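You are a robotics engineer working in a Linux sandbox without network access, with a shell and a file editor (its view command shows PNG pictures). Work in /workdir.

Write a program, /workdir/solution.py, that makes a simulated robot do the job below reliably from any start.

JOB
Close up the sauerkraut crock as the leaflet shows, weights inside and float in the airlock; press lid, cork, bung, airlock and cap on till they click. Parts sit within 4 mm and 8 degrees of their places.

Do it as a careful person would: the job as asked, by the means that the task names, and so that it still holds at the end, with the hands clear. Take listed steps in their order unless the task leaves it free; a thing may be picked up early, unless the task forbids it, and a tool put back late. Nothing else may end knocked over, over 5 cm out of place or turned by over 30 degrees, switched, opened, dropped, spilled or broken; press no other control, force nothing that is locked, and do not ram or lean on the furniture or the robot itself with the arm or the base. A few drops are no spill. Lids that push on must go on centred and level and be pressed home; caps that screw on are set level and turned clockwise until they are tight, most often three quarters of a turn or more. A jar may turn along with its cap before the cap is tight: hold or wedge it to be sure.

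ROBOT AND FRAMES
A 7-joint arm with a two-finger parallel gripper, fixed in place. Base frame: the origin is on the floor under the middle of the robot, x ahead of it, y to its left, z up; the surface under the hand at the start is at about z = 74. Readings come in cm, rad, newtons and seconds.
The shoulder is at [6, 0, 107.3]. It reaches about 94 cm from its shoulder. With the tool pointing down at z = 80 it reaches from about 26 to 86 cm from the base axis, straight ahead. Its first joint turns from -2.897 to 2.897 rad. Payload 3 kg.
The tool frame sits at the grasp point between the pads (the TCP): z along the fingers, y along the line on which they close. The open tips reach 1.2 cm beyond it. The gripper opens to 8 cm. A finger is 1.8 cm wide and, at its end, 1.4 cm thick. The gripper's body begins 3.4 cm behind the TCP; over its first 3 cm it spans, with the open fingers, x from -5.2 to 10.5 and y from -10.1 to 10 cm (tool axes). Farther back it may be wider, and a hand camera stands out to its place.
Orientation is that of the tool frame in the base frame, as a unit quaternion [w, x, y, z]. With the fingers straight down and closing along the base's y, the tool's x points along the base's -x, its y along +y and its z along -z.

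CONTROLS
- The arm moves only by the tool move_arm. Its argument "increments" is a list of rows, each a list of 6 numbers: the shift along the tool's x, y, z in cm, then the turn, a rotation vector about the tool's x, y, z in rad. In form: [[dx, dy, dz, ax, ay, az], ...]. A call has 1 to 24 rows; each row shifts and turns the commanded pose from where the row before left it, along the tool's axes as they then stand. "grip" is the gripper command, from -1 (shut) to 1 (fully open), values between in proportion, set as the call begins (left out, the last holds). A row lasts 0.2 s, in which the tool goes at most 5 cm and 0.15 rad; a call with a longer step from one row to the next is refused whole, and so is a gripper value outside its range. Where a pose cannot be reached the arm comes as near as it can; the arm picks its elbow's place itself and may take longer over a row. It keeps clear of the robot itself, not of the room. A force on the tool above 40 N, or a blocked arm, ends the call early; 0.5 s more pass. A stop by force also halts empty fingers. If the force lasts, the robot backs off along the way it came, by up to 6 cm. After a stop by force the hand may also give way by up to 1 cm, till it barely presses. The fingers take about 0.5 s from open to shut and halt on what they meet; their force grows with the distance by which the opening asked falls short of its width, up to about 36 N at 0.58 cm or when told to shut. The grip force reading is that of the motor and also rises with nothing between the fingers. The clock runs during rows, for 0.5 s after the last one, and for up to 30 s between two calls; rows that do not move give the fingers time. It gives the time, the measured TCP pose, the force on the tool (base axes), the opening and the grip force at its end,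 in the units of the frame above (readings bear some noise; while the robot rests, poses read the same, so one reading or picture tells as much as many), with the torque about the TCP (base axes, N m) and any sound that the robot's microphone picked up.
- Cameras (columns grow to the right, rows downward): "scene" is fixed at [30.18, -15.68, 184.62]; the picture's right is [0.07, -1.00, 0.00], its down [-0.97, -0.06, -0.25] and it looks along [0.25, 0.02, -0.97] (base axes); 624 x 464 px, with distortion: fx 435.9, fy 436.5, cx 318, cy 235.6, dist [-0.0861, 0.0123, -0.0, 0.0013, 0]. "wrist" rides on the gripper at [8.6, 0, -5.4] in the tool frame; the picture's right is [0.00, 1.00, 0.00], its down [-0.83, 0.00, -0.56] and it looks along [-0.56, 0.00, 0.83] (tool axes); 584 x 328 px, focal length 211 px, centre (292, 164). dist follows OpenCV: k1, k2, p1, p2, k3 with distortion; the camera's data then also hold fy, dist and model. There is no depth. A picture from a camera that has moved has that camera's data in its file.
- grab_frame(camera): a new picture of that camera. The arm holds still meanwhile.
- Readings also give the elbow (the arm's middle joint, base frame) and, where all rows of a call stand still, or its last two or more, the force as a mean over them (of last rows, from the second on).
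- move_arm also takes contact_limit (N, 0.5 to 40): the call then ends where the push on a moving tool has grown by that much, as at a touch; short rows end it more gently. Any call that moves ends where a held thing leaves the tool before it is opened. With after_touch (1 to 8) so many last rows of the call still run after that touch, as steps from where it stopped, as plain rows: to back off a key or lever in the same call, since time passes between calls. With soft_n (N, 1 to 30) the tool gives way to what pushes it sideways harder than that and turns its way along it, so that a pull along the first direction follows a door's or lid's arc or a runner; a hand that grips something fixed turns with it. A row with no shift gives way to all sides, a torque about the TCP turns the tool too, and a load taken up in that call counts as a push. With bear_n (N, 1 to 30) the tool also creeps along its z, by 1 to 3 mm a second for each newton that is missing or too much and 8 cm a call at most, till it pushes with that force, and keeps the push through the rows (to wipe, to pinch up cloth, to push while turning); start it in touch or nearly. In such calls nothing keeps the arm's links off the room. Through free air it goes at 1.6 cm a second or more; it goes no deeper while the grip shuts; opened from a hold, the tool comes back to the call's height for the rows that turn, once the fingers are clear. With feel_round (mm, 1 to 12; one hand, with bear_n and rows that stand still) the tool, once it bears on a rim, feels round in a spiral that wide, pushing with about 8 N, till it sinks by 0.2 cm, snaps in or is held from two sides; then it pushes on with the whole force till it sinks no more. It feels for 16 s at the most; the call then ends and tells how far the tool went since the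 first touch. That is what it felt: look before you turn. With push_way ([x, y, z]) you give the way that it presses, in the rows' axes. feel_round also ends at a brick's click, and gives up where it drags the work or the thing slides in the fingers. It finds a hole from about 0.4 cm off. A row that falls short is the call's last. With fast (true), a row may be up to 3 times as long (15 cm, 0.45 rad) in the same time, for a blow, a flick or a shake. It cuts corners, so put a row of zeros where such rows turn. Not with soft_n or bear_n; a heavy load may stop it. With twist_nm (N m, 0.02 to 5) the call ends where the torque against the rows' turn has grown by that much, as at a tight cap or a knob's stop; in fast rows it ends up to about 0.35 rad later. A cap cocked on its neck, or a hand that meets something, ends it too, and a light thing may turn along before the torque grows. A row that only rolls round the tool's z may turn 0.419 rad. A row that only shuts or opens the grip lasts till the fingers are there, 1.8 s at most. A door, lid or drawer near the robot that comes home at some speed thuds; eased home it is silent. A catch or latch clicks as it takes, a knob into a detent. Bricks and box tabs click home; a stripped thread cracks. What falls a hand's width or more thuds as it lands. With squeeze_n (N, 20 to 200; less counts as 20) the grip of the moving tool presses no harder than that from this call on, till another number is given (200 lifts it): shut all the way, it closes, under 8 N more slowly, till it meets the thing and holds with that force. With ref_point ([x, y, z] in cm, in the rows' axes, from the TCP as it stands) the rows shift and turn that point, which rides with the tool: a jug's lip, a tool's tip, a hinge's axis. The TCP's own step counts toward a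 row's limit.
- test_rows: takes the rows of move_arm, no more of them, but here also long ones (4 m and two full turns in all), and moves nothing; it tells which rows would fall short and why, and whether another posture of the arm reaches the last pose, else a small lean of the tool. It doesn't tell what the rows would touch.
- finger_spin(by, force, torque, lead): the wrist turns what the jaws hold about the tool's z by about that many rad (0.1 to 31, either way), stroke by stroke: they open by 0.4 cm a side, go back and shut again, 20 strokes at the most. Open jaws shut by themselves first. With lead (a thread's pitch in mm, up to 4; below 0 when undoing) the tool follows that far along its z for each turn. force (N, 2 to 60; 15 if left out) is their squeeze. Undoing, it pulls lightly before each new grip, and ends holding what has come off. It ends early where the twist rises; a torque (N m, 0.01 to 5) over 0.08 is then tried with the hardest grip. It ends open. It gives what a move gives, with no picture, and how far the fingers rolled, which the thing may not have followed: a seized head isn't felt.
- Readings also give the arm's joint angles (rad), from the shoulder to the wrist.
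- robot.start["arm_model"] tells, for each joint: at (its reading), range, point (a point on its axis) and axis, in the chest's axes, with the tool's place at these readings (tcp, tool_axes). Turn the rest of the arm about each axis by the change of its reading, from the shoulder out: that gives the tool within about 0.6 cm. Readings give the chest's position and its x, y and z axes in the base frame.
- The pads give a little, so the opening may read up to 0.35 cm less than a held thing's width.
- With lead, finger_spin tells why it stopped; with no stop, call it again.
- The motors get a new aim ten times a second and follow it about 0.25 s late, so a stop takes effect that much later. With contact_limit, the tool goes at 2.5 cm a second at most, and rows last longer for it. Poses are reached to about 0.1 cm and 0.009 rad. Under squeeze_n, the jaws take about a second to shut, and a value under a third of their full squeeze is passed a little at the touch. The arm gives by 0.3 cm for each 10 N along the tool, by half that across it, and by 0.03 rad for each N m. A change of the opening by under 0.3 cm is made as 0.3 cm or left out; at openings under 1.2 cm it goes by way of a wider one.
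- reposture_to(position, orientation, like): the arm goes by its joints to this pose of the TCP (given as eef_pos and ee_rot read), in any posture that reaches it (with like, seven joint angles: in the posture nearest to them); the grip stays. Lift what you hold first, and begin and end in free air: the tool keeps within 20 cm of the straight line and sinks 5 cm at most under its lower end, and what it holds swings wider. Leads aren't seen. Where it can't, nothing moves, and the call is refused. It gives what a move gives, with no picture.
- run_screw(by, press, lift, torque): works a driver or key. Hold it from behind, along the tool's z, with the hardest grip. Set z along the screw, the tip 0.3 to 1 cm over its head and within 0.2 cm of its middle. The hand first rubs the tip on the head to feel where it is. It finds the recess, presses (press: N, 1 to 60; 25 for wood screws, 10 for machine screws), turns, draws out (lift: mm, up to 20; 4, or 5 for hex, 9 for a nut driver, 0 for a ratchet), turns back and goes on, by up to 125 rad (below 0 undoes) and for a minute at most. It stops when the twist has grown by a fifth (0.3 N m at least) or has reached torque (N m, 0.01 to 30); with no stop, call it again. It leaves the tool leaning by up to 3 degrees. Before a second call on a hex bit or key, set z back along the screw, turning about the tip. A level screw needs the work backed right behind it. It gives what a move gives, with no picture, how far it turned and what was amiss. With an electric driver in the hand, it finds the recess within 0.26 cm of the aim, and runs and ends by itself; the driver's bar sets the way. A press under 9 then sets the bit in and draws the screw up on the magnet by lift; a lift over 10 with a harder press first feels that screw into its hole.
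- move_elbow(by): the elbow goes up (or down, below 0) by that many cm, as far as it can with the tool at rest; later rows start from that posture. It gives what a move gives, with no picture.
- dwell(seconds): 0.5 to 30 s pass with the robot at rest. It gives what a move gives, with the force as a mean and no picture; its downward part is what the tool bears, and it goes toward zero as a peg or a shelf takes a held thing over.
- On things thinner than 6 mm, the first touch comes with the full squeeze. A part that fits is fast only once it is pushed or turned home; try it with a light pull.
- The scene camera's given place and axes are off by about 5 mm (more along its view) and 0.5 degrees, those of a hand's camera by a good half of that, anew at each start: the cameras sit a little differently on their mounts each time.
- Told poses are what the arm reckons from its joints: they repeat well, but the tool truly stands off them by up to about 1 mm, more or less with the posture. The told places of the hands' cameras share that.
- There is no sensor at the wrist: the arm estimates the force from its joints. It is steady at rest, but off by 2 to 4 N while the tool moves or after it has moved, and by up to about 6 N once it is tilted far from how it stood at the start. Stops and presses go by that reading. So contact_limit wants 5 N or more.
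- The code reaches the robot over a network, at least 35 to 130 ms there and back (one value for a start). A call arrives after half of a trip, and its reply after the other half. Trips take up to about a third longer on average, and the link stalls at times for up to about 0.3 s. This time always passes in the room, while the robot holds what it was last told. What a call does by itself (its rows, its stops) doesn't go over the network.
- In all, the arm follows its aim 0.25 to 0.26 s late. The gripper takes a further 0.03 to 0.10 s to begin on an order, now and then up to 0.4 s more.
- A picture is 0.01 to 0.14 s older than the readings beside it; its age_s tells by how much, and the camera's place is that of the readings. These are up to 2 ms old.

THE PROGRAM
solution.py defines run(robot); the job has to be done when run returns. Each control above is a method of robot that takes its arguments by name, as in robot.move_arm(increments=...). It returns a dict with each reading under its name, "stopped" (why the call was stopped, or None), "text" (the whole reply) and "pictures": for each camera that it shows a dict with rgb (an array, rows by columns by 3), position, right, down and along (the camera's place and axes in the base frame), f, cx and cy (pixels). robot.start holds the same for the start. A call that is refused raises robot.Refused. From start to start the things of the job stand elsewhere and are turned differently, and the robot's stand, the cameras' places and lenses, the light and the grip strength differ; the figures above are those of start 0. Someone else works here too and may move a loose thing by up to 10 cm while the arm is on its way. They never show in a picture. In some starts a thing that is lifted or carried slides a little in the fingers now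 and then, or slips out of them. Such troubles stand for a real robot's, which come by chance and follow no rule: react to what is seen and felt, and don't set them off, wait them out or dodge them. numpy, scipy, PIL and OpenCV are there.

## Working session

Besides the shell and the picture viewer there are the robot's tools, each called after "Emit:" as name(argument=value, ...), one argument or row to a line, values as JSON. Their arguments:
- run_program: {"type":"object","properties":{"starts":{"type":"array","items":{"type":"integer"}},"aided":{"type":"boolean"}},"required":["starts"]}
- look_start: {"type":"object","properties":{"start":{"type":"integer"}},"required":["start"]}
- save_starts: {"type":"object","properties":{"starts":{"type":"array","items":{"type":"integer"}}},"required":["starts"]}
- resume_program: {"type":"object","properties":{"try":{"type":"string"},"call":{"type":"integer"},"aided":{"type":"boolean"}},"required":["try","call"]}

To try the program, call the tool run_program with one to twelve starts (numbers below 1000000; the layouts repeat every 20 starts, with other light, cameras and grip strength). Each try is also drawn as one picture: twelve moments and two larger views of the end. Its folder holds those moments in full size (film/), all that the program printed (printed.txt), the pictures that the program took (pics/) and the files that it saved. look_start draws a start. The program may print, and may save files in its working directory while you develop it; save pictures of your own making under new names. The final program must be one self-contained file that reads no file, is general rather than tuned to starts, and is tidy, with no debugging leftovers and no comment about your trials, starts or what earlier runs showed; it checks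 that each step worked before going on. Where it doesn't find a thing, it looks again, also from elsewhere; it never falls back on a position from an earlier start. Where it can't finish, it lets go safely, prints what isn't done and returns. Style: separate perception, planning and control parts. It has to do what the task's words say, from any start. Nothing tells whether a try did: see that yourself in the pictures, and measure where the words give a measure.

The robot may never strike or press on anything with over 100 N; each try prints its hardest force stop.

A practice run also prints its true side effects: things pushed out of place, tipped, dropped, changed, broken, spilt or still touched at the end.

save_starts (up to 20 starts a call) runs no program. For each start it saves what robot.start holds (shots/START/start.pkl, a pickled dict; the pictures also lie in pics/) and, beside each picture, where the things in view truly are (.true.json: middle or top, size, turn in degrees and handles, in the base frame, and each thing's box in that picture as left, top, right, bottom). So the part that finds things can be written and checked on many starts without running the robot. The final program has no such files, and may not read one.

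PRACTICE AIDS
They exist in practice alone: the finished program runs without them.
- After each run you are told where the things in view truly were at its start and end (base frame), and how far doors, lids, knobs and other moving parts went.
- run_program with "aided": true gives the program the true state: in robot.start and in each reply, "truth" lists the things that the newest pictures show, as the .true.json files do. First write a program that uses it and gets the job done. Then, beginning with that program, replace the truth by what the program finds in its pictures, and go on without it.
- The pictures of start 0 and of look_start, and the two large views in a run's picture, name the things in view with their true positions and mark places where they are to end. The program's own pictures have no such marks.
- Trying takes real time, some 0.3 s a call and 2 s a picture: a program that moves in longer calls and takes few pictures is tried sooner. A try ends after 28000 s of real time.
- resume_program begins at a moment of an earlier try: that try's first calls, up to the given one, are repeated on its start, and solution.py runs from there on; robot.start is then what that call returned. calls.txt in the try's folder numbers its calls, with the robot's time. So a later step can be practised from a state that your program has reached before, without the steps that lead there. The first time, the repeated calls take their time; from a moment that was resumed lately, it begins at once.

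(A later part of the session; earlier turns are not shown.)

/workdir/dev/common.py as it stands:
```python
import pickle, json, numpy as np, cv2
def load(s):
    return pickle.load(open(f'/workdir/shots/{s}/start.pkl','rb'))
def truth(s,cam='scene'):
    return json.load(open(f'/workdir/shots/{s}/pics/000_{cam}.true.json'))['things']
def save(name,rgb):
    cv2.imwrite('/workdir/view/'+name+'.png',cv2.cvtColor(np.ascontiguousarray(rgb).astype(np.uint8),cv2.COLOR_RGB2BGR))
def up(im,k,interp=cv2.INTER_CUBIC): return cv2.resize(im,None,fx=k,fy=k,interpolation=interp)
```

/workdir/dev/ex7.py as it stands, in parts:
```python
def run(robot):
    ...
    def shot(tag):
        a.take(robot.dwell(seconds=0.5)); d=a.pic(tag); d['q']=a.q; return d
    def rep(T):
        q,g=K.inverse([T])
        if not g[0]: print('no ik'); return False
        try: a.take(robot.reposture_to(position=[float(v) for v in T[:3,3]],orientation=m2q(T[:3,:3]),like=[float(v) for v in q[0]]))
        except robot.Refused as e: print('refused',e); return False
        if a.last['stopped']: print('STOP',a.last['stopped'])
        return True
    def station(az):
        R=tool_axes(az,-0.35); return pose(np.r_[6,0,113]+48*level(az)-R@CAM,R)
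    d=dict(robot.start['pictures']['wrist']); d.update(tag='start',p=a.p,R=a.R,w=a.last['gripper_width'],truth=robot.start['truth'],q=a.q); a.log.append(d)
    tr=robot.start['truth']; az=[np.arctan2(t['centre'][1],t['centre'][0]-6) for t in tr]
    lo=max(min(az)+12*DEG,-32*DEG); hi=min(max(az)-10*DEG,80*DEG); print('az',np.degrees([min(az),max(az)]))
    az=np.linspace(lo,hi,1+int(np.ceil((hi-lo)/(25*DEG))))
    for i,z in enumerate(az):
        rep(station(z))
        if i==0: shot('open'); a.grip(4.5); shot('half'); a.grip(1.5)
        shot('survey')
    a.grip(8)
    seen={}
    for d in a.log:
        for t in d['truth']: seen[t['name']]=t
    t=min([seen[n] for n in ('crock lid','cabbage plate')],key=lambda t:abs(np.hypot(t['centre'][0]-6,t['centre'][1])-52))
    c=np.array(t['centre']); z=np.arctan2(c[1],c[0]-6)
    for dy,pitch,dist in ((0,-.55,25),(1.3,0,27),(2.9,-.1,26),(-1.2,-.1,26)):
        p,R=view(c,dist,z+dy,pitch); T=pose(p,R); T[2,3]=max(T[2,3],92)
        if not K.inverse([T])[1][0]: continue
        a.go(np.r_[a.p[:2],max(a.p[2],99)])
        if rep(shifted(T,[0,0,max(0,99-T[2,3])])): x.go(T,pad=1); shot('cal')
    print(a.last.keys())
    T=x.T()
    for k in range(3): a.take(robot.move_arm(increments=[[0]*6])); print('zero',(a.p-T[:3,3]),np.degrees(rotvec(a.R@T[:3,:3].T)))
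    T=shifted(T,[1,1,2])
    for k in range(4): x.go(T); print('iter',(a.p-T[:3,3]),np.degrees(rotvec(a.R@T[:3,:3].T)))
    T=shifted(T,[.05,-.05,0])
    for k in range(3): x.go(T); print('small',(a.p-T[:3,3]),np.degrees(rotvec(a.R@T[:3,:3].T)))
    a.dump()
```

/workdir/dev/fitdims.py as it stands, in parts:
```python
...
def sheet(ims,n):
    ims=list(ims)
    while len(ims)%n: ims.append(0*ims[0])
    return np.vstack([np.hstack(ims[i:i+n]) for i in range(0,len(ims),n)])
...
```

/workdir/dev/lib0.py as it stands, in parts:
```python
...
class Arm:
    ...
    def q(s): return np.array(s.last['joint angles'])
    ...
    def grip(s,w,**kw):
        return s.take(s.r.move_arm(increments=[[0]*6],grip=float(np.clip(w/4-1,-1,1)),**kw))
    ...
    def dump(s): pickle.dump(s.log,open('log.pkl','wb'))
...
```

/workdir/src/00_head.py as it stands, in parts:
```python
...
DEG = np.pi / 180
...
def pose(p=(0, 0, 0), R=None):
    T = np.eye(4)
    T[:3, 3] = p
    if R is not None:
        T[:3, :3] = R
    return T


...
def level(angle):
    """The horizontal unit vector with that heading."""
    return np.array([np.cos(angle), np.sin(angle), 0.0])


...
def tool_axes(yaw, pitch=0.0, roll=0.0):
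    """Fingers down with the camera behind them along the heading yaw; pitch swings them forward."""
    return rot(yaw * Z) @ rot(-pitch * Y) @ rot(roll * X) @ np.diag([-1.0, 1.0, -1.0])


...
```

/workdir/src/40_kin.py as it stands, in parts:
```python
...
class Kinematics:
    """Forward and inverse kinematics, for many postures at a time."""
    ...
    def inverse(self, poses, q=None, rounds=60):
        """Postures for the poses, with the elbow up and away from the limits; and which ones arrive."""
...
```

Emit:
run_program(
  starts=[0,1,2,3,4,5,6,7,8,9],
  aided=true,
)

```text
start 0: the program ran to its end; ended at 16 s after 23 calls; force stops 0; side effects: none; picture: runs/009_start0/film.png
truly, at the start (base frame, cm): sauerkraut crock middle [44.9, -11.8, 80.0], turned -174.0 degrees; cabbage plate middle [66.7, -22.7, 76.1], turned -179.0 degrees; crock weight middle [53.0, -42.1, 75.6], turned 24.0 degrees; crock weight middle [84.9, -1.8, 75.6], turned -61.0 degrees; airlock float middle [63.8, 32.9, 75.5], turned 179.0 degrees; crock lid middle [66.4, 7.0, 75.8], turned -91.0 degrees; cork middle [78.4, 15.8, 74.9], turned -17.0 degrees; rubber bung middle [54.0, 11.8, 75.5], turned 134.0 degrees; airlock middle [91.8, 13.9, 75.8], turned 124.0 degrees; airlock cap middle [44.5, 10.3, 74.6], turned 118.0 degrees; airlock stand middle [72.0, 26.0, 75.3], turned -90.0 degrees
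truly, at the end (base frame, cm): sauerkraut crock middle [44.9, -11.8, 80.0], turned -174.0 degrees; cabbage plate middle [66.7, -22.7, 76.1], turned -179.0 degrees; crock weight middle [53.0, -42.1, 75.6], turned 24.0 degrees; crock weight middle [84.9, -1.8, 75.6], turned -61.0 degrees; airlock float middle [63.8, 32.9, 75.5], turned 179.0 degrees; crock lid middle [66.4, 7.0, 75.8], turned -91.0 degrees; cork middle [78.4, 15.8, 74.9], turned -17.0 degrees; rubber bung middle [54.0, 11.8, 75.5], turned 134.0 degrees; airlock middle [91.8, 13.9, 75.8], turned 124.0 degrees; airlock cap middle [44.5, 10.3, 74.6], turned 118.0 degrees; airlock stand middle [72.0, 26.0, 75.3], turned -90.0 degrees
az [-41.85  29.65]
no ik
no ik
no ik
dict_keys(['stopped', 'text', 'clock', 'eef_pos', 'ee_rot', 'ft_force', 'mean force', 'ft_torque', 'gripper_width', 'gripper_force', 'joint angles', 'elbow', "joints allow a turn about the tool's z of", 'chest position', 'chest axes', 'truth', 'pictures'])
zero [-0.01  0.    0.  ] [0. 0. 0.]
zero [0. 0. 0.] [0. 0. 0.]
zero [0. 0. 0.] [0. 0. 0.]
iter [-0.04 -0.06  0.03] [-0.11  0.11  0.  ]
iter [ 0.06  0.09 -0.08] [0. 0. 0.]
iter [ 0.02 -0.03  0.07] [0. 0. 0.]
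iter [-0.07 -0.04 -0.01] [0. 0. 0.]
small [0.02 0.03 0.  ] [0. 0. 0.]
small [ 0.01  0.03 -0.01] [0. 0. 0.]
small [0.02 0.03 0.  ] [0. 0. 0.]

start 1: the program ran to its end; ended at 21 s after 28 calls; force stops 0; side effects: none; picture: runs/009_start1/film.png
truly, at the start (base frame, cm): sauerkraut crock middle [46.3, 53.5, 80.0], turned -45.0 degrees; cabbage plate middle [40.7, 34.9, 76.1], turned 125.0 degrees; crock weight middle [65.3, 22.3, 75.6], turned -64.0 degrees; crock weight middle [63.4, 43.6, 75.6], turned -67.0 degrees; airlock float middle [14.7, 45.1, 75.5], turned 94.0 degrees; crock lid middle [27.5, 47.5, 75.8], turned 135.0 degrees; cork middle [1.8, 69.2, 74.9], turned -88.0 degrees; rubber bung middle [3.9, 57.4, 75.5], turned 133.0 degrees; airlock middle [58.3, 71.1, 75.8], turned 32.0 degrees; airlock cap middle [11.0, 83.9, 74.6], turned -19.0 degrees; airlock stand middle [25.5, 83.4, 75.3], turned -45.0 degrees
truly, at the end (base frame, cm): sauerkraut crock middle [46.3, 53.5, 80.0], turned -45.0 degrees; cabbage plate middle [40.7, 34.9, 76.1], turned 125.0 degrees; crock weight middle [65.3, 22.3, 75.6], turned -64.0 degrees; crock weight middle [63.4, 43.6, 75.6], turned -67.0 degrees; airlock float middle [14.7, 45.1, 75.5], turned 94.0 degrees; crock lid middle [27.5, 47.5, 75.8], turned 135.0 degrees; cork middle [1.8, 69.2, 74.9], turned -88.0 degrees; rubber bung middle [3.9, 57.4, 75.5], turned 133.0 degrees; airlock middle [58.3, 71.1, 75.8], turned 32.0 degrees; airlock cap middle [11.0, 83.9, 74.6], turned -19.0 degrees; airlock stand middle [25.5, 83.4, 75.3], turned -45.0 degrees
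az [20.61 93.47]
no ik
no ik
no ik
dict_keys(['stopped', 'text', 'clock', 'eef_pos', 'ee_rot', 'ft_force', 'mean force', 'ft_torque', 'gripper_width', 'gripper_force', 'joint angles', 'elbow', 'chest position', 'chest axes', 'truth', 'pictures'])
zero [ 0.    0.   -0.01] [-0.01  0.   -0.11]
zero [ 0.    0.   -0.01] [0. 0. 0.]
zero [ 0.    0.   -0.01] [0. 0. 0.]
iter [ 0.06 -0.06 -0.01] [0. 0. 0.]
iter [-0.09  0.03  0.  ] [0. 0. 0.]
iter [ 0.05 -0.04 -0.02] [0. 0. 0.]
iter [ 0.03  0.06 -0.02] [0. 0. 0.]
small [ 0.02 -0.   -0.01] [-0.01  0.   -0.11]
small [-0.06 -0.02 -0.01] [0. 0. 0.]
small [ 0.02 -0.02  0.09] [0. 0. 0.]

start 2: the program ran to its end; ended at 17 s after 23 calls; force stops 0; side effects: none; picture: runs/009_start2/film.png
truly, at the start (base frame, cm): sauerkraut crock middle [56.5, -5.4, 80.0], turned 98.0 degrees; cabbage plate middle [49.0, -26.0, 76.1], turned -153.0 degrees; crock weight middle [69.5, -35.2, 75.6], turned -38.0 degrees; crock weight middle [75.5, -12.1, 75.6], turned 107.0 degrees; airlock float middle [75.0, 24.6, 75.5], turned 104.0 degrees; crock lid middle [60.8, 14.4, 75.8], turned -163.0 degrees; cork middle [62.4, 32.0, 74.9], turned -156.0 degrees; rubber bung middle [74.4, 9.3, 75.5], turned 70.0 degrees; airlock middle [57.3, 40.9, 75.8], turned -72.0 degrees; airlock cap middle [46.3, 18.9, 74.6], turned 32.0 degrees
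truly, at the end (base frame, cm): sauerkraut crock middle [56.5, -5.4, 80.0], turned 98.0 degrees; cabbage plate middle [49.0, -26.0, 76.1], turned -153.0 degrees; crock weight middle [69.5, -35.2, 75.6], turned -38.0 degrees; crock weight middle [75.5, -12.1, 75.6], turned 107.0 degrees; airlock float middle [75.0, 24.6, 75.5], turned 104.0 degrees; crock lid middle [60.8, 14.4, 75.8], turned -163.0 degrees; cork middle [62.4, 32.0, 74.9], turned -156.0 degrees; rubber bung middle [74.4, 9.3, 75.5], turned 70.0 degrees; airlock middle [57.3, 40.9, 75.8], turned -72.0 degrees; airlock cap middle [46.3, 18.9, 74.6], turned 32.0 degrees
az [-31.16  38.56]
no ik
no ik
no ik
dict_keys(['stopped', 'text', 'clock', 'eef_pos', 'ee_rot', 'ft_force', 'mean force', 'ft_torque', 'gripper_width', 'gripper_force', 'joint angles', 'elbow', "joints allow a turn about the tool's z of", 'chest position', 'chest axes', 'truth', 'pictures'])
zero [0. 0. 0.] [0. 0. 0.]
zero [0. 0. 0.] [0. 0. 0.]
zero [0. 0. 0.] [0. 0. 0.]
iter [0.01 0.03 0.01] [-0.    0.11 -0.  ]
iter [0.02 0.01 0.03] [0. 0. 0.]
iter [0.02 0.01 0.03] [0. 0. 0.]
iter [-0.03 -0.02 -0.04] [0. 0. 0.]
small [-0.03 -0.07 -0.04] [-0.    0.11 -0.  ]
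small [-0.01  0.06  0.05] [0. 0. 0.]
small [ 0.07 -0.03 -0.05] [-0.    0.11 -0.  ]

start 3: the program ran to its end; ended at 17 s after 23 calls; force stops 0; side effects: none; picture: runs/009_start3/film.png
truly, at the start (base frame, cm): sauerkraut crock middle [64.9, -4.7, 80.0], turned -103.0 degrees; cabbage plate middle [45.2, -16.3, 76.1], turned -35.0 degrees; crock weight middle [71.2, -40.2, 75.6], turned 173.0 degrees; crock weight middle [72.3, -27.9, 75.6], turned -82.0 degrees; airlock float middle [51.2, 9.8, 75.5], turned -71.0 degrees; crock lid middle [66.6, 14.5, 75.8], turned -98.0 degrees; cork middle [47.8, 20.2, 74.9], turned -163.0 degrees; rubber bung middle [88.5, 20.1, 75.5], turned -149.0 degrees; airlock middle [55.6, 31.9, 75.8], turned -16.0 degrees; airlock cap middle [74.1, 42.1, 74.6], turned -132.0 degrees; airlock stand middle [72.0, 31.0, 75.3], turned -90.0 degrees
truly, at the end (base frame, cm): sauerkraut crock middle [64.9, -4.7, 80.0], turned -103.0 degrees; cabbage plate middle [45.2, -16.3, 76.1], turned -35.0 degrees; crock weight middle [71.2, -40.2, 75.6], turned 173.0 degrees; crock weight middle [72.3, -27.9, 75.6], turned -82.0 degrees; airlock float middle [51.2, 9.8, 75.5], turned -71.0 degrees; crock lid middle [66.6, 14.5, 75.8], turned -98.0 degrees; cork middle [47.8, 20.2, 74.9], turned -163.0 degrees; rubber bung middle [88.5, 20.1, 75.5], turned -149.0 degrees; airlock middle [55.6, 31.9, 75.8], turned -16.0 degrees; airlock cap middle [74.1, 42.1, 74.6], turned -132.0 degrees; airlock stand middle [72.0, 31.0, 75.3], turned -90.0 degrees
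az [-31.66  32.75]
no ik
no ik
no ik
dict_keys(['stopped', 'text', 'clock', 'eef_pos', 'ee_rot', 'ft_force', 'mean force', 'ft_torque', 'gripper_width', 'gripper_force', 'joint angles', 'elbow', "joints allow a turn about the tool's z of", 'chest position', 'chest axes', 'truth', 'pictures'])
zero [ 0.    0.   -0.01] [0. 0. 0.]
zero [ 0.    0.   -0.01] [0. 0. 0.]
zero [ 0.    0.   -0.01] [0. 0. 0.]
iter [-0.03  0.02  0.  ] [0. 0. 0.]
iter [-0.02  0.02  0.  ] [0. 0. 0.]
iter [ 0.03 -0.05  0.01] [0. 0. 0.]
iter [ 0.03 -0.02  0.  ] [0. 0. 0.]
small [-0.02  0.03  0.  ] [0. 0. 0.]
small [-0.02  0.03  0.  ] [0. 0. 0.]
small [-0.02  0.03  0.  ] [0. 0. 0.]

start 4: the program ran to its end; ended at 18 s after 25 calls; force stops 0; side effects: none; picture: runs/009_start4/film.png
truly, at the start (base frame, cm): sauerkraut crock middle [53.4, 1.2, 80.0], turned 7.0 degrees; cabbage plate middle [53.7, -17.5, 76.1], turned -118.0 degrees; crock weight middle [65.8, -36.9, 75.6], turned 174.0 degrees; crock weight middle [74.1, -11.7, 75.6], turned -114.0 degrees; airlock float middle [76.1, 9.6, 75.5], turned -93.0 degrees; crock lid middle [63.9, 27.1, 75.8], turned -89.0 degrees; cork middle [67.8, 9.8, 74.9], turned 23.0 degrees; rubber bung middle [44.0, 40.8, 75.5], turned -19.0 degrees; airlock middle [42.9, 15.2, 75.8], turned -178.0 degrees; airlock cap middle [59.0, 48.4, 74.6], turned -179.0 degrees; airlock stand middle [72.0, 41.0, 75.3], turned -90.0 degrees
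truly, at the end (base frame, cm): sauerkraut crock middle [53.4, 1.2, 80.0], turned 7.0 degrees; cabbage plate middle [53.7, -17.5, 76.1], turned -118.0 degrees; crock weight middle [65.8, -36.9, 75.6], turned 174.0 degrees; crock weight middle [74.1, -11.7, 75.6], turned -114.0 degrees; airlock float middle [76.1, 9.6, 75.5], turned -93.0 degrees; crock lid middle [63.9, 27.1, 75.8], turned -89.0 degrees; cork middle [67.8, 9.8, 74.9], turned 23.0 degrees; rubber bung middle [44.0, 40.8, 75.5], turned -19.0 degrees; airlock middle [42.9, 15.2, 75.8], turned -178.0 degrees; airlock cap middle [59.0, 48.4, 74.6], turned -179.0 degrees; airlock stand middle [72.0, 41.0, 75.3], turned -90.0 degrees
az [-31.68  47.04]
no ik
no ik
no ik
no ik
dict_keys(['stopped', 'text', 'clock', 'eef_pos', 'ee_rot', 'ft_force', 'mean force', 'ft_torque', 'gripper_width', 'gripper_force', 'joint angles', 'elbow', "joints allow a turn about the tool's z of", 'chest position', 'chest axes', 'truth', 'pictures'])
zero [0. 0. 0.] [0. 0. 0.]
zero [ 0.   -0.01  0.  ] [0. 0. 0.]
zero [ 0.   -0.01  0.  ] [0. 0. 0.]
iter [-0.02 -0.02 -0.04] [-0.11  0.    0.  ]
iter [0.03 0.03 0.09] [0. 0. 0.]
iter [ 0.02  0.03 -0.05] [0. 0. 0.]
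iter [ 0.02  0.03 -0.05] [0. 0. 0.]
small [-0.06 -0.06  0.08] [0. 0. 0.]
small [ 0.02 -0.01 -0.06] [0. 0. 0.]
small [ 0.03 -0.01  0.06] [0. 0. 0.]

start 5: the program ran to its end; ended at 17 s after 25 calls; force stops 0; side effects: none; picture: runs/009_start5/film.png
truly, at the start (base frame, cm): sauerkraut crock middle [56.2, -3.6, 80.0], turned -90.0 degrees; cabbage plate middle [51.9, -26.6, 76.1], turned 76.0 degrees; crock weight middle [60.0, -43.1, 75.6], turned -152.0 degrees; crock weight middle [70.8, -17.9, 75.6], turned 84.0 degrees; airlock float middle [63.4, 32.2, 75.5], turned 156.0 degrees; crock lid middle [59.9, 17.6, 75.8], turned -92.0 degrees; cork middle [45.9, 37.3, 74.9], turned 175.0 degrees; rubber bung middle [46.4, 21.2, 75.5], turned 66.0 degrees; airlock middle [74.9, 3.5, 75.8], turned 26.0 degrees; airlock cap middle [72.6, 46.6, 74.6], turned 28.0 degrees; airlock stand middle [72.0, 36.0, 75.3], turned -90.0 degrees
truly, at the end (base frame, cm): sauerkraut crock middle [56.2, -3.6, 80.0], turned -90.0 degrees; cabbage plate middle [51.9, -26.6, 76.1], turned 76.0 degrees; crock weight middle [60.0, -43.1, 75.6], turned -152.0 degrees; crock weight middle [70.8, -17.9, 75.6], turned 84.0 degrees; airlock float middle [63.4, 32.2, 75.5], turned 156.0 degrees; crock lid middle [59.9, 17.6, 75.8], turned -92.0 degrees; cork middle [45.9, 37.3, 74.9], turned 175.0 degrees; rubber bung middle [46.4, 21.2, 75.5], turned 66.0 degrees; airlock middle [74.9, 3.5, 75.8], turned 26.0 degrees; airlock cap middle [72.6, 46.6, 74.6], turned 28.0 degrees; airlock stand middle [72.0, 36.0, 75.3], turned -90.0 degrees
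az [-38.6   43.07]
no ik
no ik
no ik
no ik
dict_keys(['stopped', 'text', 'clock', 'eef_pos', 'ee_rot', 'ft_force', 'mean force', 'ft_torque', 'gripper_width', 'gripper_force', 'joint angles', 'elbow', "joints allow a turn about the tool's z of", 'chest position', 'chest axes', 'truth', 'pictures'])
zero [0. 0. 0.] [0. 0. 0.]
zero [0. 0. 0.] [0. 0. 0.]
zero [0. 0. 0.] [0. 0. 0.]
iter [0.   0.   0.01] [0. 0. 0.]
iter [-0.01  0.   -0.01] [0. 0. 0.]
iter [-0.01  0.   -0.01] [0. 0. 0.]
iter [-0.01  0.   -0.01] [0. 0. 0.]
small [ 0.03 -0.01 -0.04] [0. 0. 0.]
small [0.02 0.02 0.08] [0. 0. 0.]
small [ 0.01  0.01 -0.02] [0. 0. 0.]

start 6: the program ran to its end; ended at 18 s after 25 calls; force stops 0; side effects: none; picture: runs/009_start6/film.png
truly, at the start (base frame, cm): sauerkraut crock middle [55.4, 39.1, 80.0], turned -40.0 degrees; cabbage plate middle [62.5, 13.1, 76.1], turned -29.0 degrees; crock weight middle [90.0, 11.3, 75.6], turned -128.0 degrees; crock weight middle [83.3, 28.7, 75.6], turned -97.0 degrees; airlock float middle [47.7, 53.4, 75.5], turned -53.0 degrees; crock lid middle [11.1, 55.8, 75.8], turned -88.0 degrees; cork middle [46.7, 59.3, 74.9], turned 74.0 degrees; rubber bung middle [30.6, 47.5, 75.5], turned -21.0 degrees; airlock middle [38.8, 56.4, 75.8], turned 74.0 degrees; airlock cap middle [31.7, 65.7, 74.6], turned 34.0 degrees
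truly, at the end (base frame, cm): sauerkraut crock middle [55.4, 39.1, 80.0], turned -40.0 degrees; cabbage plate middle [62.5, 13.1, 76.1], turned -29.0 degrees; crock weight middle [90.0, 11.3, 75.6], turned -128.0 degrees; crock weight middle [83.3, 28.7, 75.6], turned -97.0 degrees; airlock float middle [47.7, 53.4, 75.5], turned -53.0 degrees; crock lid middle [11.1, 55.8, 75.8], turned -88.0 degrees; cork middle [46.7, 59.3, 74.9], turned 74.0 degrees; rubber bung middle [30.6, 47.5, 75.5], turned -21.0 degrees; airlock middle [38.8, 56.4, 75.8], turned 74.0 degrees; airlock cap middle [31.7, 65.7, 74.6], turned 34.0 degrees
az [ 7.66 84.78]
no ik
no ik
no ik
no ik
dict_keys(['stopped', 'text', 'clock', 'eef_pos', 'ee_rot', 'ft_force', 'mean force', 'ft_torque', 'gripper_width', 'gripper_force', 'joint angles', 'elbow', "joints allow a turn about the tool's z of", 'chest position', 'chest axes', 'truth', 'pictures'])
zero [-0.01  0.    0.  ] [0. 0. 0.]
zero [0. 0. 0.] [0. 0. 0.]
zero [-0.01  0.    0.  ] [0. 0. 0.]
iter [0.01 0.02 0.04] [-0.11 -0.    0.  ]
iter [0. 0. 0.] [0. 0. 0.]
iter [0.   0.   0.01] [0. 0. 0.]
iter [0.   0.   0.01] [0. 0. 0.]
small [-0.05  0.05  0.01] [0. 0. 0.]
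small [ 0.05 -0.08 -0.07] [0. 0. 0.]
small [0.01 0.05 0.03] [0. 0. 0.]

start 7: the program ran to its end; ended at 18 s after 25 calls; force stops 0; side effects: none; picture: runs/009_start7/film.png
truly, at the start (base frame, cm): sauerkraut crock middle [70.4, 10.7, 80.0], turned 89.0 degrees; cabbage plate middle [47.9, -11.6, 76.1], turned 96.0 degrees; crock weight middle [56.9, -34.8, 75.6], turned -61.0 degrees; crock weight middle [72.5, -14.8, 75.6], turned -129.0 degrees; airlock float middle [53.5, 43.4, 75.5], turned -61.0 degrees; crock lid middle [44.6, 22.0, 75.8], turned 102.0 degrees; cork middle [49.5, 0.7, 74.9], turned -46.0 degrees; rubber bung middle [63.7, 38.1, 75.5], turned -122.0 degrees; airlock middle [74.3, 42.6, 78.0], turned 84.0 degrees; airlock cap middle [74.7, 24.2, 74.6], turned 113.0 degrees
truly, at the end (base frame, cm): sauerkraut crock middle [70.4, 10.7, 80.0], turned 89.0 degrees; cabbage plate middle [47.9, -11.6, 76.1], turned 96.0 degrees; crock weight middle [56.9, -34.8, 75.6], turned -61.0 degrees; crock weight middle [72.5, -14.8, 75.6], turned -129.0 degrees; airlock float middle [53.5, 43.4, 75.5], turned -61.0 degrees; crock lid middle [44.6, 22.0, 75.8], turned 102.0 degrees; cork middle [49.5, 0.7, 74.9], turned -46.0 degrees; rubber bung middle [63.7, 38.1, 75.5], turned -122.0 degrees; airlock middle [74.3, 42.6, 78.0], turned 84.0 degrees; airlock cap middle [74.7, 24.2, 74.6], turned 113.0 degrees
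az [-34.36  42.42]
no ik
no ik
no ik
no ik
dict_keys(['stopped', 'text', 'clock', 'eef_pos', 'ee_rot', 'ft_force', 'mean force', 'ft_torque', 'gripper_width', 'gripper_force', 'joint angles', 'elbow', "joints allow a turn about the tool's z of", 'chest position', 'chest axes', 'truth', 'pictures'])
zero [0. 0. 0.] [0. 0. 0.]
zero [0. 0. 0.] [0. 0. 0.]
zero [0. 0. 0.] [0. 0. 0.]
iter [-0.04  0.07  0.02] [0. 0. 0.]
iter [ 0.01 -0.09 -0.02] [0. 0. 0.]
iter [ 0.05  0.02 -0.02] [0. 0. 0.]
iter [ 0.05  0.01 -0.03] [0. 0. 0.]
small [-0.03 -0.04  0.09] [0. 0. 0.]
small [ 0.01  0.05 -0.05] [0. 0. 0.]
small [-0.04 -0.05  0.04] [0. 0. 0.]

start 8: the program ran to its end; ended at 19 s after 25 calls; force stops 0; side effects: none; picture: runs/009_start8/film.png
truly, at the start (base frame, cm): sauerkraut crock middle [71.2, -8.3, 80.0], turned 11.0 degrees; cabbage plate middle [67.9, -33.1, 76.1], turned 156.0 degrees; crock weight middle [54.0, -53.1, 75.6], turned -14.0 degrees; crock weight middle [48.7, -15.4, 75.6], turned 96.0 degrees; airlock float middle [58.9, -7.4, 75.5], turned 76.0 degrees; crock lid middle [65.9, 11.5, 75.8], turned -99.0 degrees; cork middle [56.4, 28.8, 74.9], turned -1.0 degrees; rubber bung middle [35.7, 15.9, 75.5], turned -165.0 degrees; airlock middle [49.1, 16.1, 75.8], turned 20.0 degrees; airlock cap middle [40.6, 0.8, 74.6], turned 42.0 degrees
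truly, at the end (base frame, cm): sauerkraut crock middle [71.2, -8.3, 80.0], turned 11.0 degrees; cabbage plate middle [67.9, -33.1, 76.1], turned 156.0 degrees; crock weight middle [54.0, -53.1, 75.6], turned -14.0 degrees; crock weight middle [48.7, -15.4, 75.6], turned 96.0 degrees; airlock float middle [58.9, -7.4, 75.5], turned 76.0 degrees; crock lid middle [65.9, 11.5, 75.8], turned -99.0 degrees; cork middle [56.4, 28.8, 74.9], turned -1.0 degrees; rubber bung middle [35.7, 15.9, 75.5], turned -165.0 degrees; airlock middle [49.1, 16.1, 75.8], turned 20.0 degrees; airlock cap middle [40.6, 0.8, 74.6], turned 42.0 degrees
az [-47.89  29.74]
no ik
no ik
no ik
no ik
dict_keys(['stopped', 'text', 'clock', 'eef_pos', 'ee_rot', 'ft_force', 'mean force', 'ft_torque', 'gripper_width', 'gripper_force', 'joint angles', 'elbow', "joints allow a turn about the tool's z of", 'chest position', 'chest axes', 'truth', 'pictures'])
zero [0. 0. 0.] [0. 0. 0.]
zero [0. 0. 0.] [0. 0. 0.]
zero [ 0.    0.   -0.01] [0. 0. 0.]
iter [0.01 0.01 0.05] [0. 0. 0.]
iter [ 0.03  0.01 -0.07] [0. 0. 0.]
iter [-0.04 -0.09  0.03] [0. 0. 0.]
iter [0.02 0.04 0.02] [0. 0. 0.]
small [-0.06  0.    0.03] [0. 0. 0.]
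small [ 0.05 -0.03 -0.08] [0. 0. 0.]
small [-0.04  0.11  0.01] [0. 0. 0.]

start 9: the program ran to its end; ended at 18 s after 25 calls; force stops 0; side effects: none; picture: runs/009_start9/film.png
truly, at the start (base frame, cm): sauerkraut crock middle [59.9, -6.8, 80.0], turned -99.0 degrees; cabbage plate middle [52.9, -29.0, 76.1], turned -98.0 degrees; crock weight middle [67.5, -50.5, 75.6], turned 115.0 degrees; crock weight middle [71.6, -25.8, 75.6], turned -169.0 degrees; airlock float middle [75.2, -4.9, 75.5], turned 116.0 degrees; crock lid middle [55.4, 16.5, 75.8], turned -47.0 degrees; cork middle [70.7, 18.7, 74.9], turned -55.0 degrees; rubber bung middle [84.1, 17.2, 75.5], turned -38.0 degrees; airlock middle [42.2, 35.6, 75.8], turned 146.0 degrees; airlock cap middle [75.6, 10.0, 74.6], turned -124.0 degrees
truly, at the end (base frame, cm): sauerkraut crock middle [59.9, -6.8, 80.0], turned -99.0 degrees; cabbage plate middle [52.9, -29.0, 76.1], turned -98.0 degrees; crock weight middle [67.5, -50.5, 75.6], turned 115.0 degrees; crock weight middle [71.6, -25.8, 75.6], turned -169.0 degrees; airlock float middle [75.2, -4.9, 75.5], turned 116.0 degrees; crock lid middle [55.4, 16.5, 75.8], turned -47.0 degrees; cork middle [70.7, 18.7, 74.9], turned -55.0 degrees; rubber bung middle [84.1, 17.2, 75.5], turned -38.0 degrees; airlock middle [42.2, 35.6, 75.8], turned 146.0 degrees; airlock cap middle [75.6, 10.0, 74.6], turned -124.0 degrees
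az [-39.39  44.52]
no ik
no ik
no ik
no ik
dict_keys(['stopped', 'text', 'clock', 'eef_pos', 'ee_rot', 'ft_force', 'mean force', 'ft_torque', 'gripper_width', 'gripper_force', 'joint angles', 'elbow', "joints allow a turn about the tool's z of", 'chest position', 'chest axes', 'truth', 'pictures'])
zero [0. 0. 0.] [0. 0. 0.]
zero [0. 0. 0.] [0. 0. 0.]
zero [0. 0. 0.] [0. 0. 0.]
iter [ 0.    0.   -0.01] [0. 0. 0.]
iter [-0.01 -0.01 -0.04] [0. 0. 0.]
iter [-0.01 -0.01  0.07] [ 0.   -0.11  0.  ]
iter [ 0.03  0.09 -0.03] [0. 0. 0.]
small [ 0.   -0.04 -0.05] [0. 0. 0.]
small [ 0.01 -0.04  0.07] [ 0.   -0.11  0.  ]
small [-0.09  0.01 -0.05] [0. 0. 0.]
```

```bash
cd /workdir/dev && cat > v1.py <<'E'
from fitdims import *
K=Kinematics(load(0)); print(K.low,K.high)
CAM=np.array([8.6,0,-5.4])
for flip in (0,1):
 for r in (42,48,55,62):
  for z in (108,113,118):
    out=[]
    for pitch in (0,-.1,-.2,-.3,-.4,-.5,-.6):
        R=tool_axes(np.pi*flip,pitch); T=pose(np.r_[6+r,0,z]-R@CAM,R); q,g=K.inverse([T]); out.append(f'{q[0,5]:5.2f}' if g[0] else '  -  ')
    print(flip,r,z,*out)
E
python v1.py
```

```text
[-2.862 -1.728 -2.862  0.105 -2.862 -0.576 -3.648] [2.862 1.728 2.862 3.037 2.862 3.124 2.077]
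0 42 108  0.94  1.04  1.15  1.25  1.35  1.45  1.54
0 42 113  1.06  1.17  1.27  1.37  1.47  1.57  1.66
0 42 118  1.19  1.30  1.40  1.50  1.59  1.69  1.78
0 48 108  0.98  1.09  1.20  1.31  1.42  1.52  1.63
0 48 113  1.10  1.21  1.32  1.43  1.53  1.63  1.74
0 48 118  1.22  1.33  1.44  1.55  1.65  1.75  1.85
0 55 108  1.06  1.18  1.30  1.42  1.53  1.65  1.76
0 55 113  1.17  1.29  1.41  1.53  1.64  1.76  1.87
0 55 118  1.29  1.41  1.53  1.65  1.77  1.88  2.00
0 62 108  1.18  1.31  1.45  1.59  1.73  1.89  2.08
0 62 113  1.29  1.43  1.57  1.71  1.87  2.07   -  
0 62 118  1.42  1.56  1.71  1.88   -     -     -  
1 42 108  0.98  0.84  0.69  0.53   -     -     -  
1 42 113  1.14  1.00  0.86  0.71  0.56   -     -  
1 42 118  1.28  1.15  1.01  0.87  0.72  0.57  0.40
1 48 108  0.93  0.78  0.63  0.46  0.29  0.11 -0.08
1 48 113  1.08  0.94  0.79  0.63  0.47  0.30  0.12
1 48 118  1.22  1.08  0.93  0.79  0.63  0.47  0.30
1 55 108  0.92  0.77  0.61  0.45  0.28  0.11 -0.06
1 55 113  1.06  0.91  0.76  0.60  0.44  0.27  0.10
1 55 118  1.19  1.04  0.89  0.74  0.58  0.42  0.25
1 62 108  0.95  0.80  0.64  0.48  0.32  0.15 -0.01
1 62 113  1.08  0.92  0.77  0.61  0.45  0.29  0.12
1 62 118  1.20  1.05  0.90  0.74  0.58  0.42  0.26
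```

```bash
cd /workdir && python - <<'E'
s=open('dev/ex7.py').read()
i=s.index("    print(a.last.keys())"); j=s.index("    a.dump()")
s=s[:i]+s[j:]
s=s.replace("; print('az',np.degrees([min(az),max(az)]))","")
open('dev/ex7.py','w').write(s)
E
cat dev/lib0.py src/00_head.py src/10_shapes.py src/40_kin.py dev/x4lib.py dev/ex7.py > solution.py; python -c "
import solution as s,pickle
K=s.Kinematics(pickle.load(open('shots/0/start.pkl','rb'))); R=s.tool_axes(0.3,-.35); print(K.inverse([s.pose([55,10,105],R)]))"; rm -rf runs/009_*
```

```text
(array([[ 0.21,  0.09, -0.  ,  1.97, -0.03,  1.43, -0.08]]), array([ True]))
```

Emit:
run_program(
  starts=[0],
  aided=true,
)

```text
start 0: the program ran to its end; ended at 41 s after 36 calls; force stops 0; side effects: none; picture: runs/010_start0/film.png
truly, at the start (base frame, cm): sauerkraut crock middle [44.9, -11.8, 80.0], turned -174.0 degrees; cabbage plate middle [66.7, -22.7, 76.1], turned -179.0 degrees; crock weight middle [53.0, -42.1, 75.6], turned 24.0 degrees; crock weight middle [84.9, -1.8, 75.6], turned -61.0 degrees; airlock float middle [63.8, 32.9, 75.5], turned 179.0 degrees; crock lid middle [66.4, 7.0, 75.8], turned -91.0 degrees; cork middle [78.4, 15.8, 74.9], turned -17.0 degrees; rubber bung middle [54.0, 11.8, 75.5], turned 134.0 degrees; airlock middle [91.8, 13.9, 75.8], turned 124.0 degrees; airlock cap middle [44.5, 10.3, 74.6], turned 118.0 degrees; airlock stand middle [72.0, 26.0, 75.3], turned -90.0 degrees
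truly, at the end (base frame, cm): sauerkraut crock middle [44.9, -11.8, 80.0], turned -174.0 degrees; cabbage plate middle [66.7, -22.7, 76.1], turned -179.0 degrees; crock weight middle [53.0, -42.1, 75.6], turned 24.0 degrees; crock weight middle [84.9, -1.8, 75.6], turned -61.0 degrees; crock lid middle [66.4, 7.0, 75.8], turned -91.0 degrees; cork middle [78.4, 15.8, 74.9], turned -17.0 degrees; rubber bung middle [54.0, 11.8, 75.5], turned 134.0 degrees; airlock middle [91.8, 13.9, 75.8], turned 124.0 degrees; airlock cap middle [44.5, 10.3, 74.6], turned 118.0 degrees; airlock stand middle [72.0, 26.0, 75.3], turned -90.0 degrees
```

```bash
cd /workdir/dev && cat > v2.py <<'E'
from fitdims import *
A=pickle.load(open('/workdir/runs/010_start0/log.pkl','rb'))
print([(d['tag'],d['w']) for d in A])
save('t',sheet([d['rgb'] for d in A][:12],3))
E
python v2.py
```

```text
[('start', 8.01), ('open', 8.01), ('half', 4.5), ('survey', 1.51), ('survey', 1.51), ('survey', 1.51), ('cal', 7.98), ('cal', 7.98), ('cal', 7.98), ('cal', 7.98)]
```

View /workdir/view/t.png

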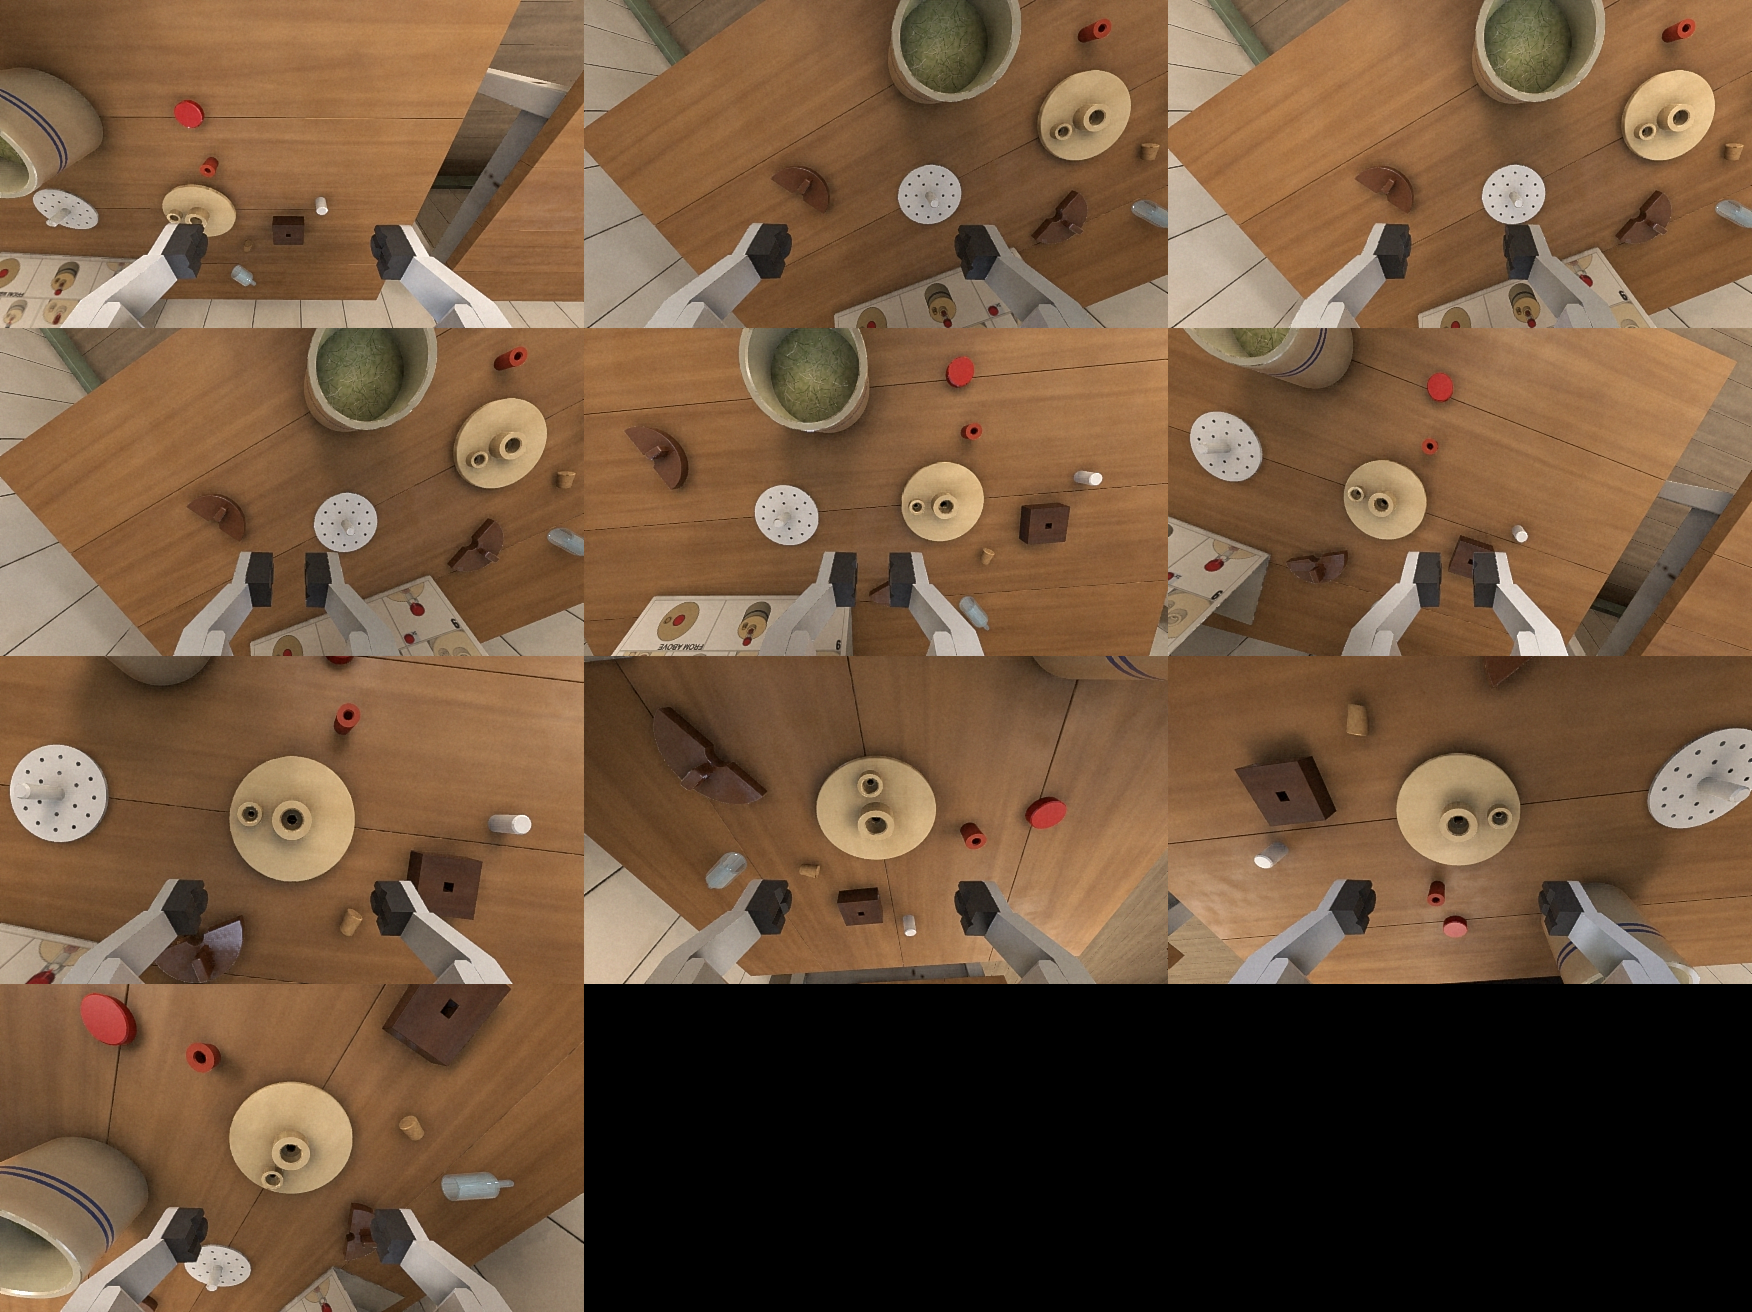

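```bash
cd /workdir && python - <<'E'
s=open('dev/ex7.py').read()
s=s.replace("""    def station(az):
        R=tool_axes(az,-0.35); return pose(np.r_[6,0,113]+48*level(az)-R@CAM,R)""","""    def station(az,r=46,pitch=-.45):
        R=tool_axes(az,pitch); return pose(np.r_[6,0,113]+r*level(az)-R@CAM,R)""")
s=s.replace("""    a.grip(8)
""","""    for z in np.linspace(hi,max(lo,-25*DEG),len(az)+1):
        rep(station(z,63,-.2)); shot('survey')
    a.grip(8)
""")
open('dev/ex7.py','w').write(s)
E
cat dev/lib0.py src/00_head.py src/10_shapes.py src/40_kin.py dev/x4lib.py dev/ex7.py > solution.py; rm -rf runs/010_*
```

```text
(no output)
```

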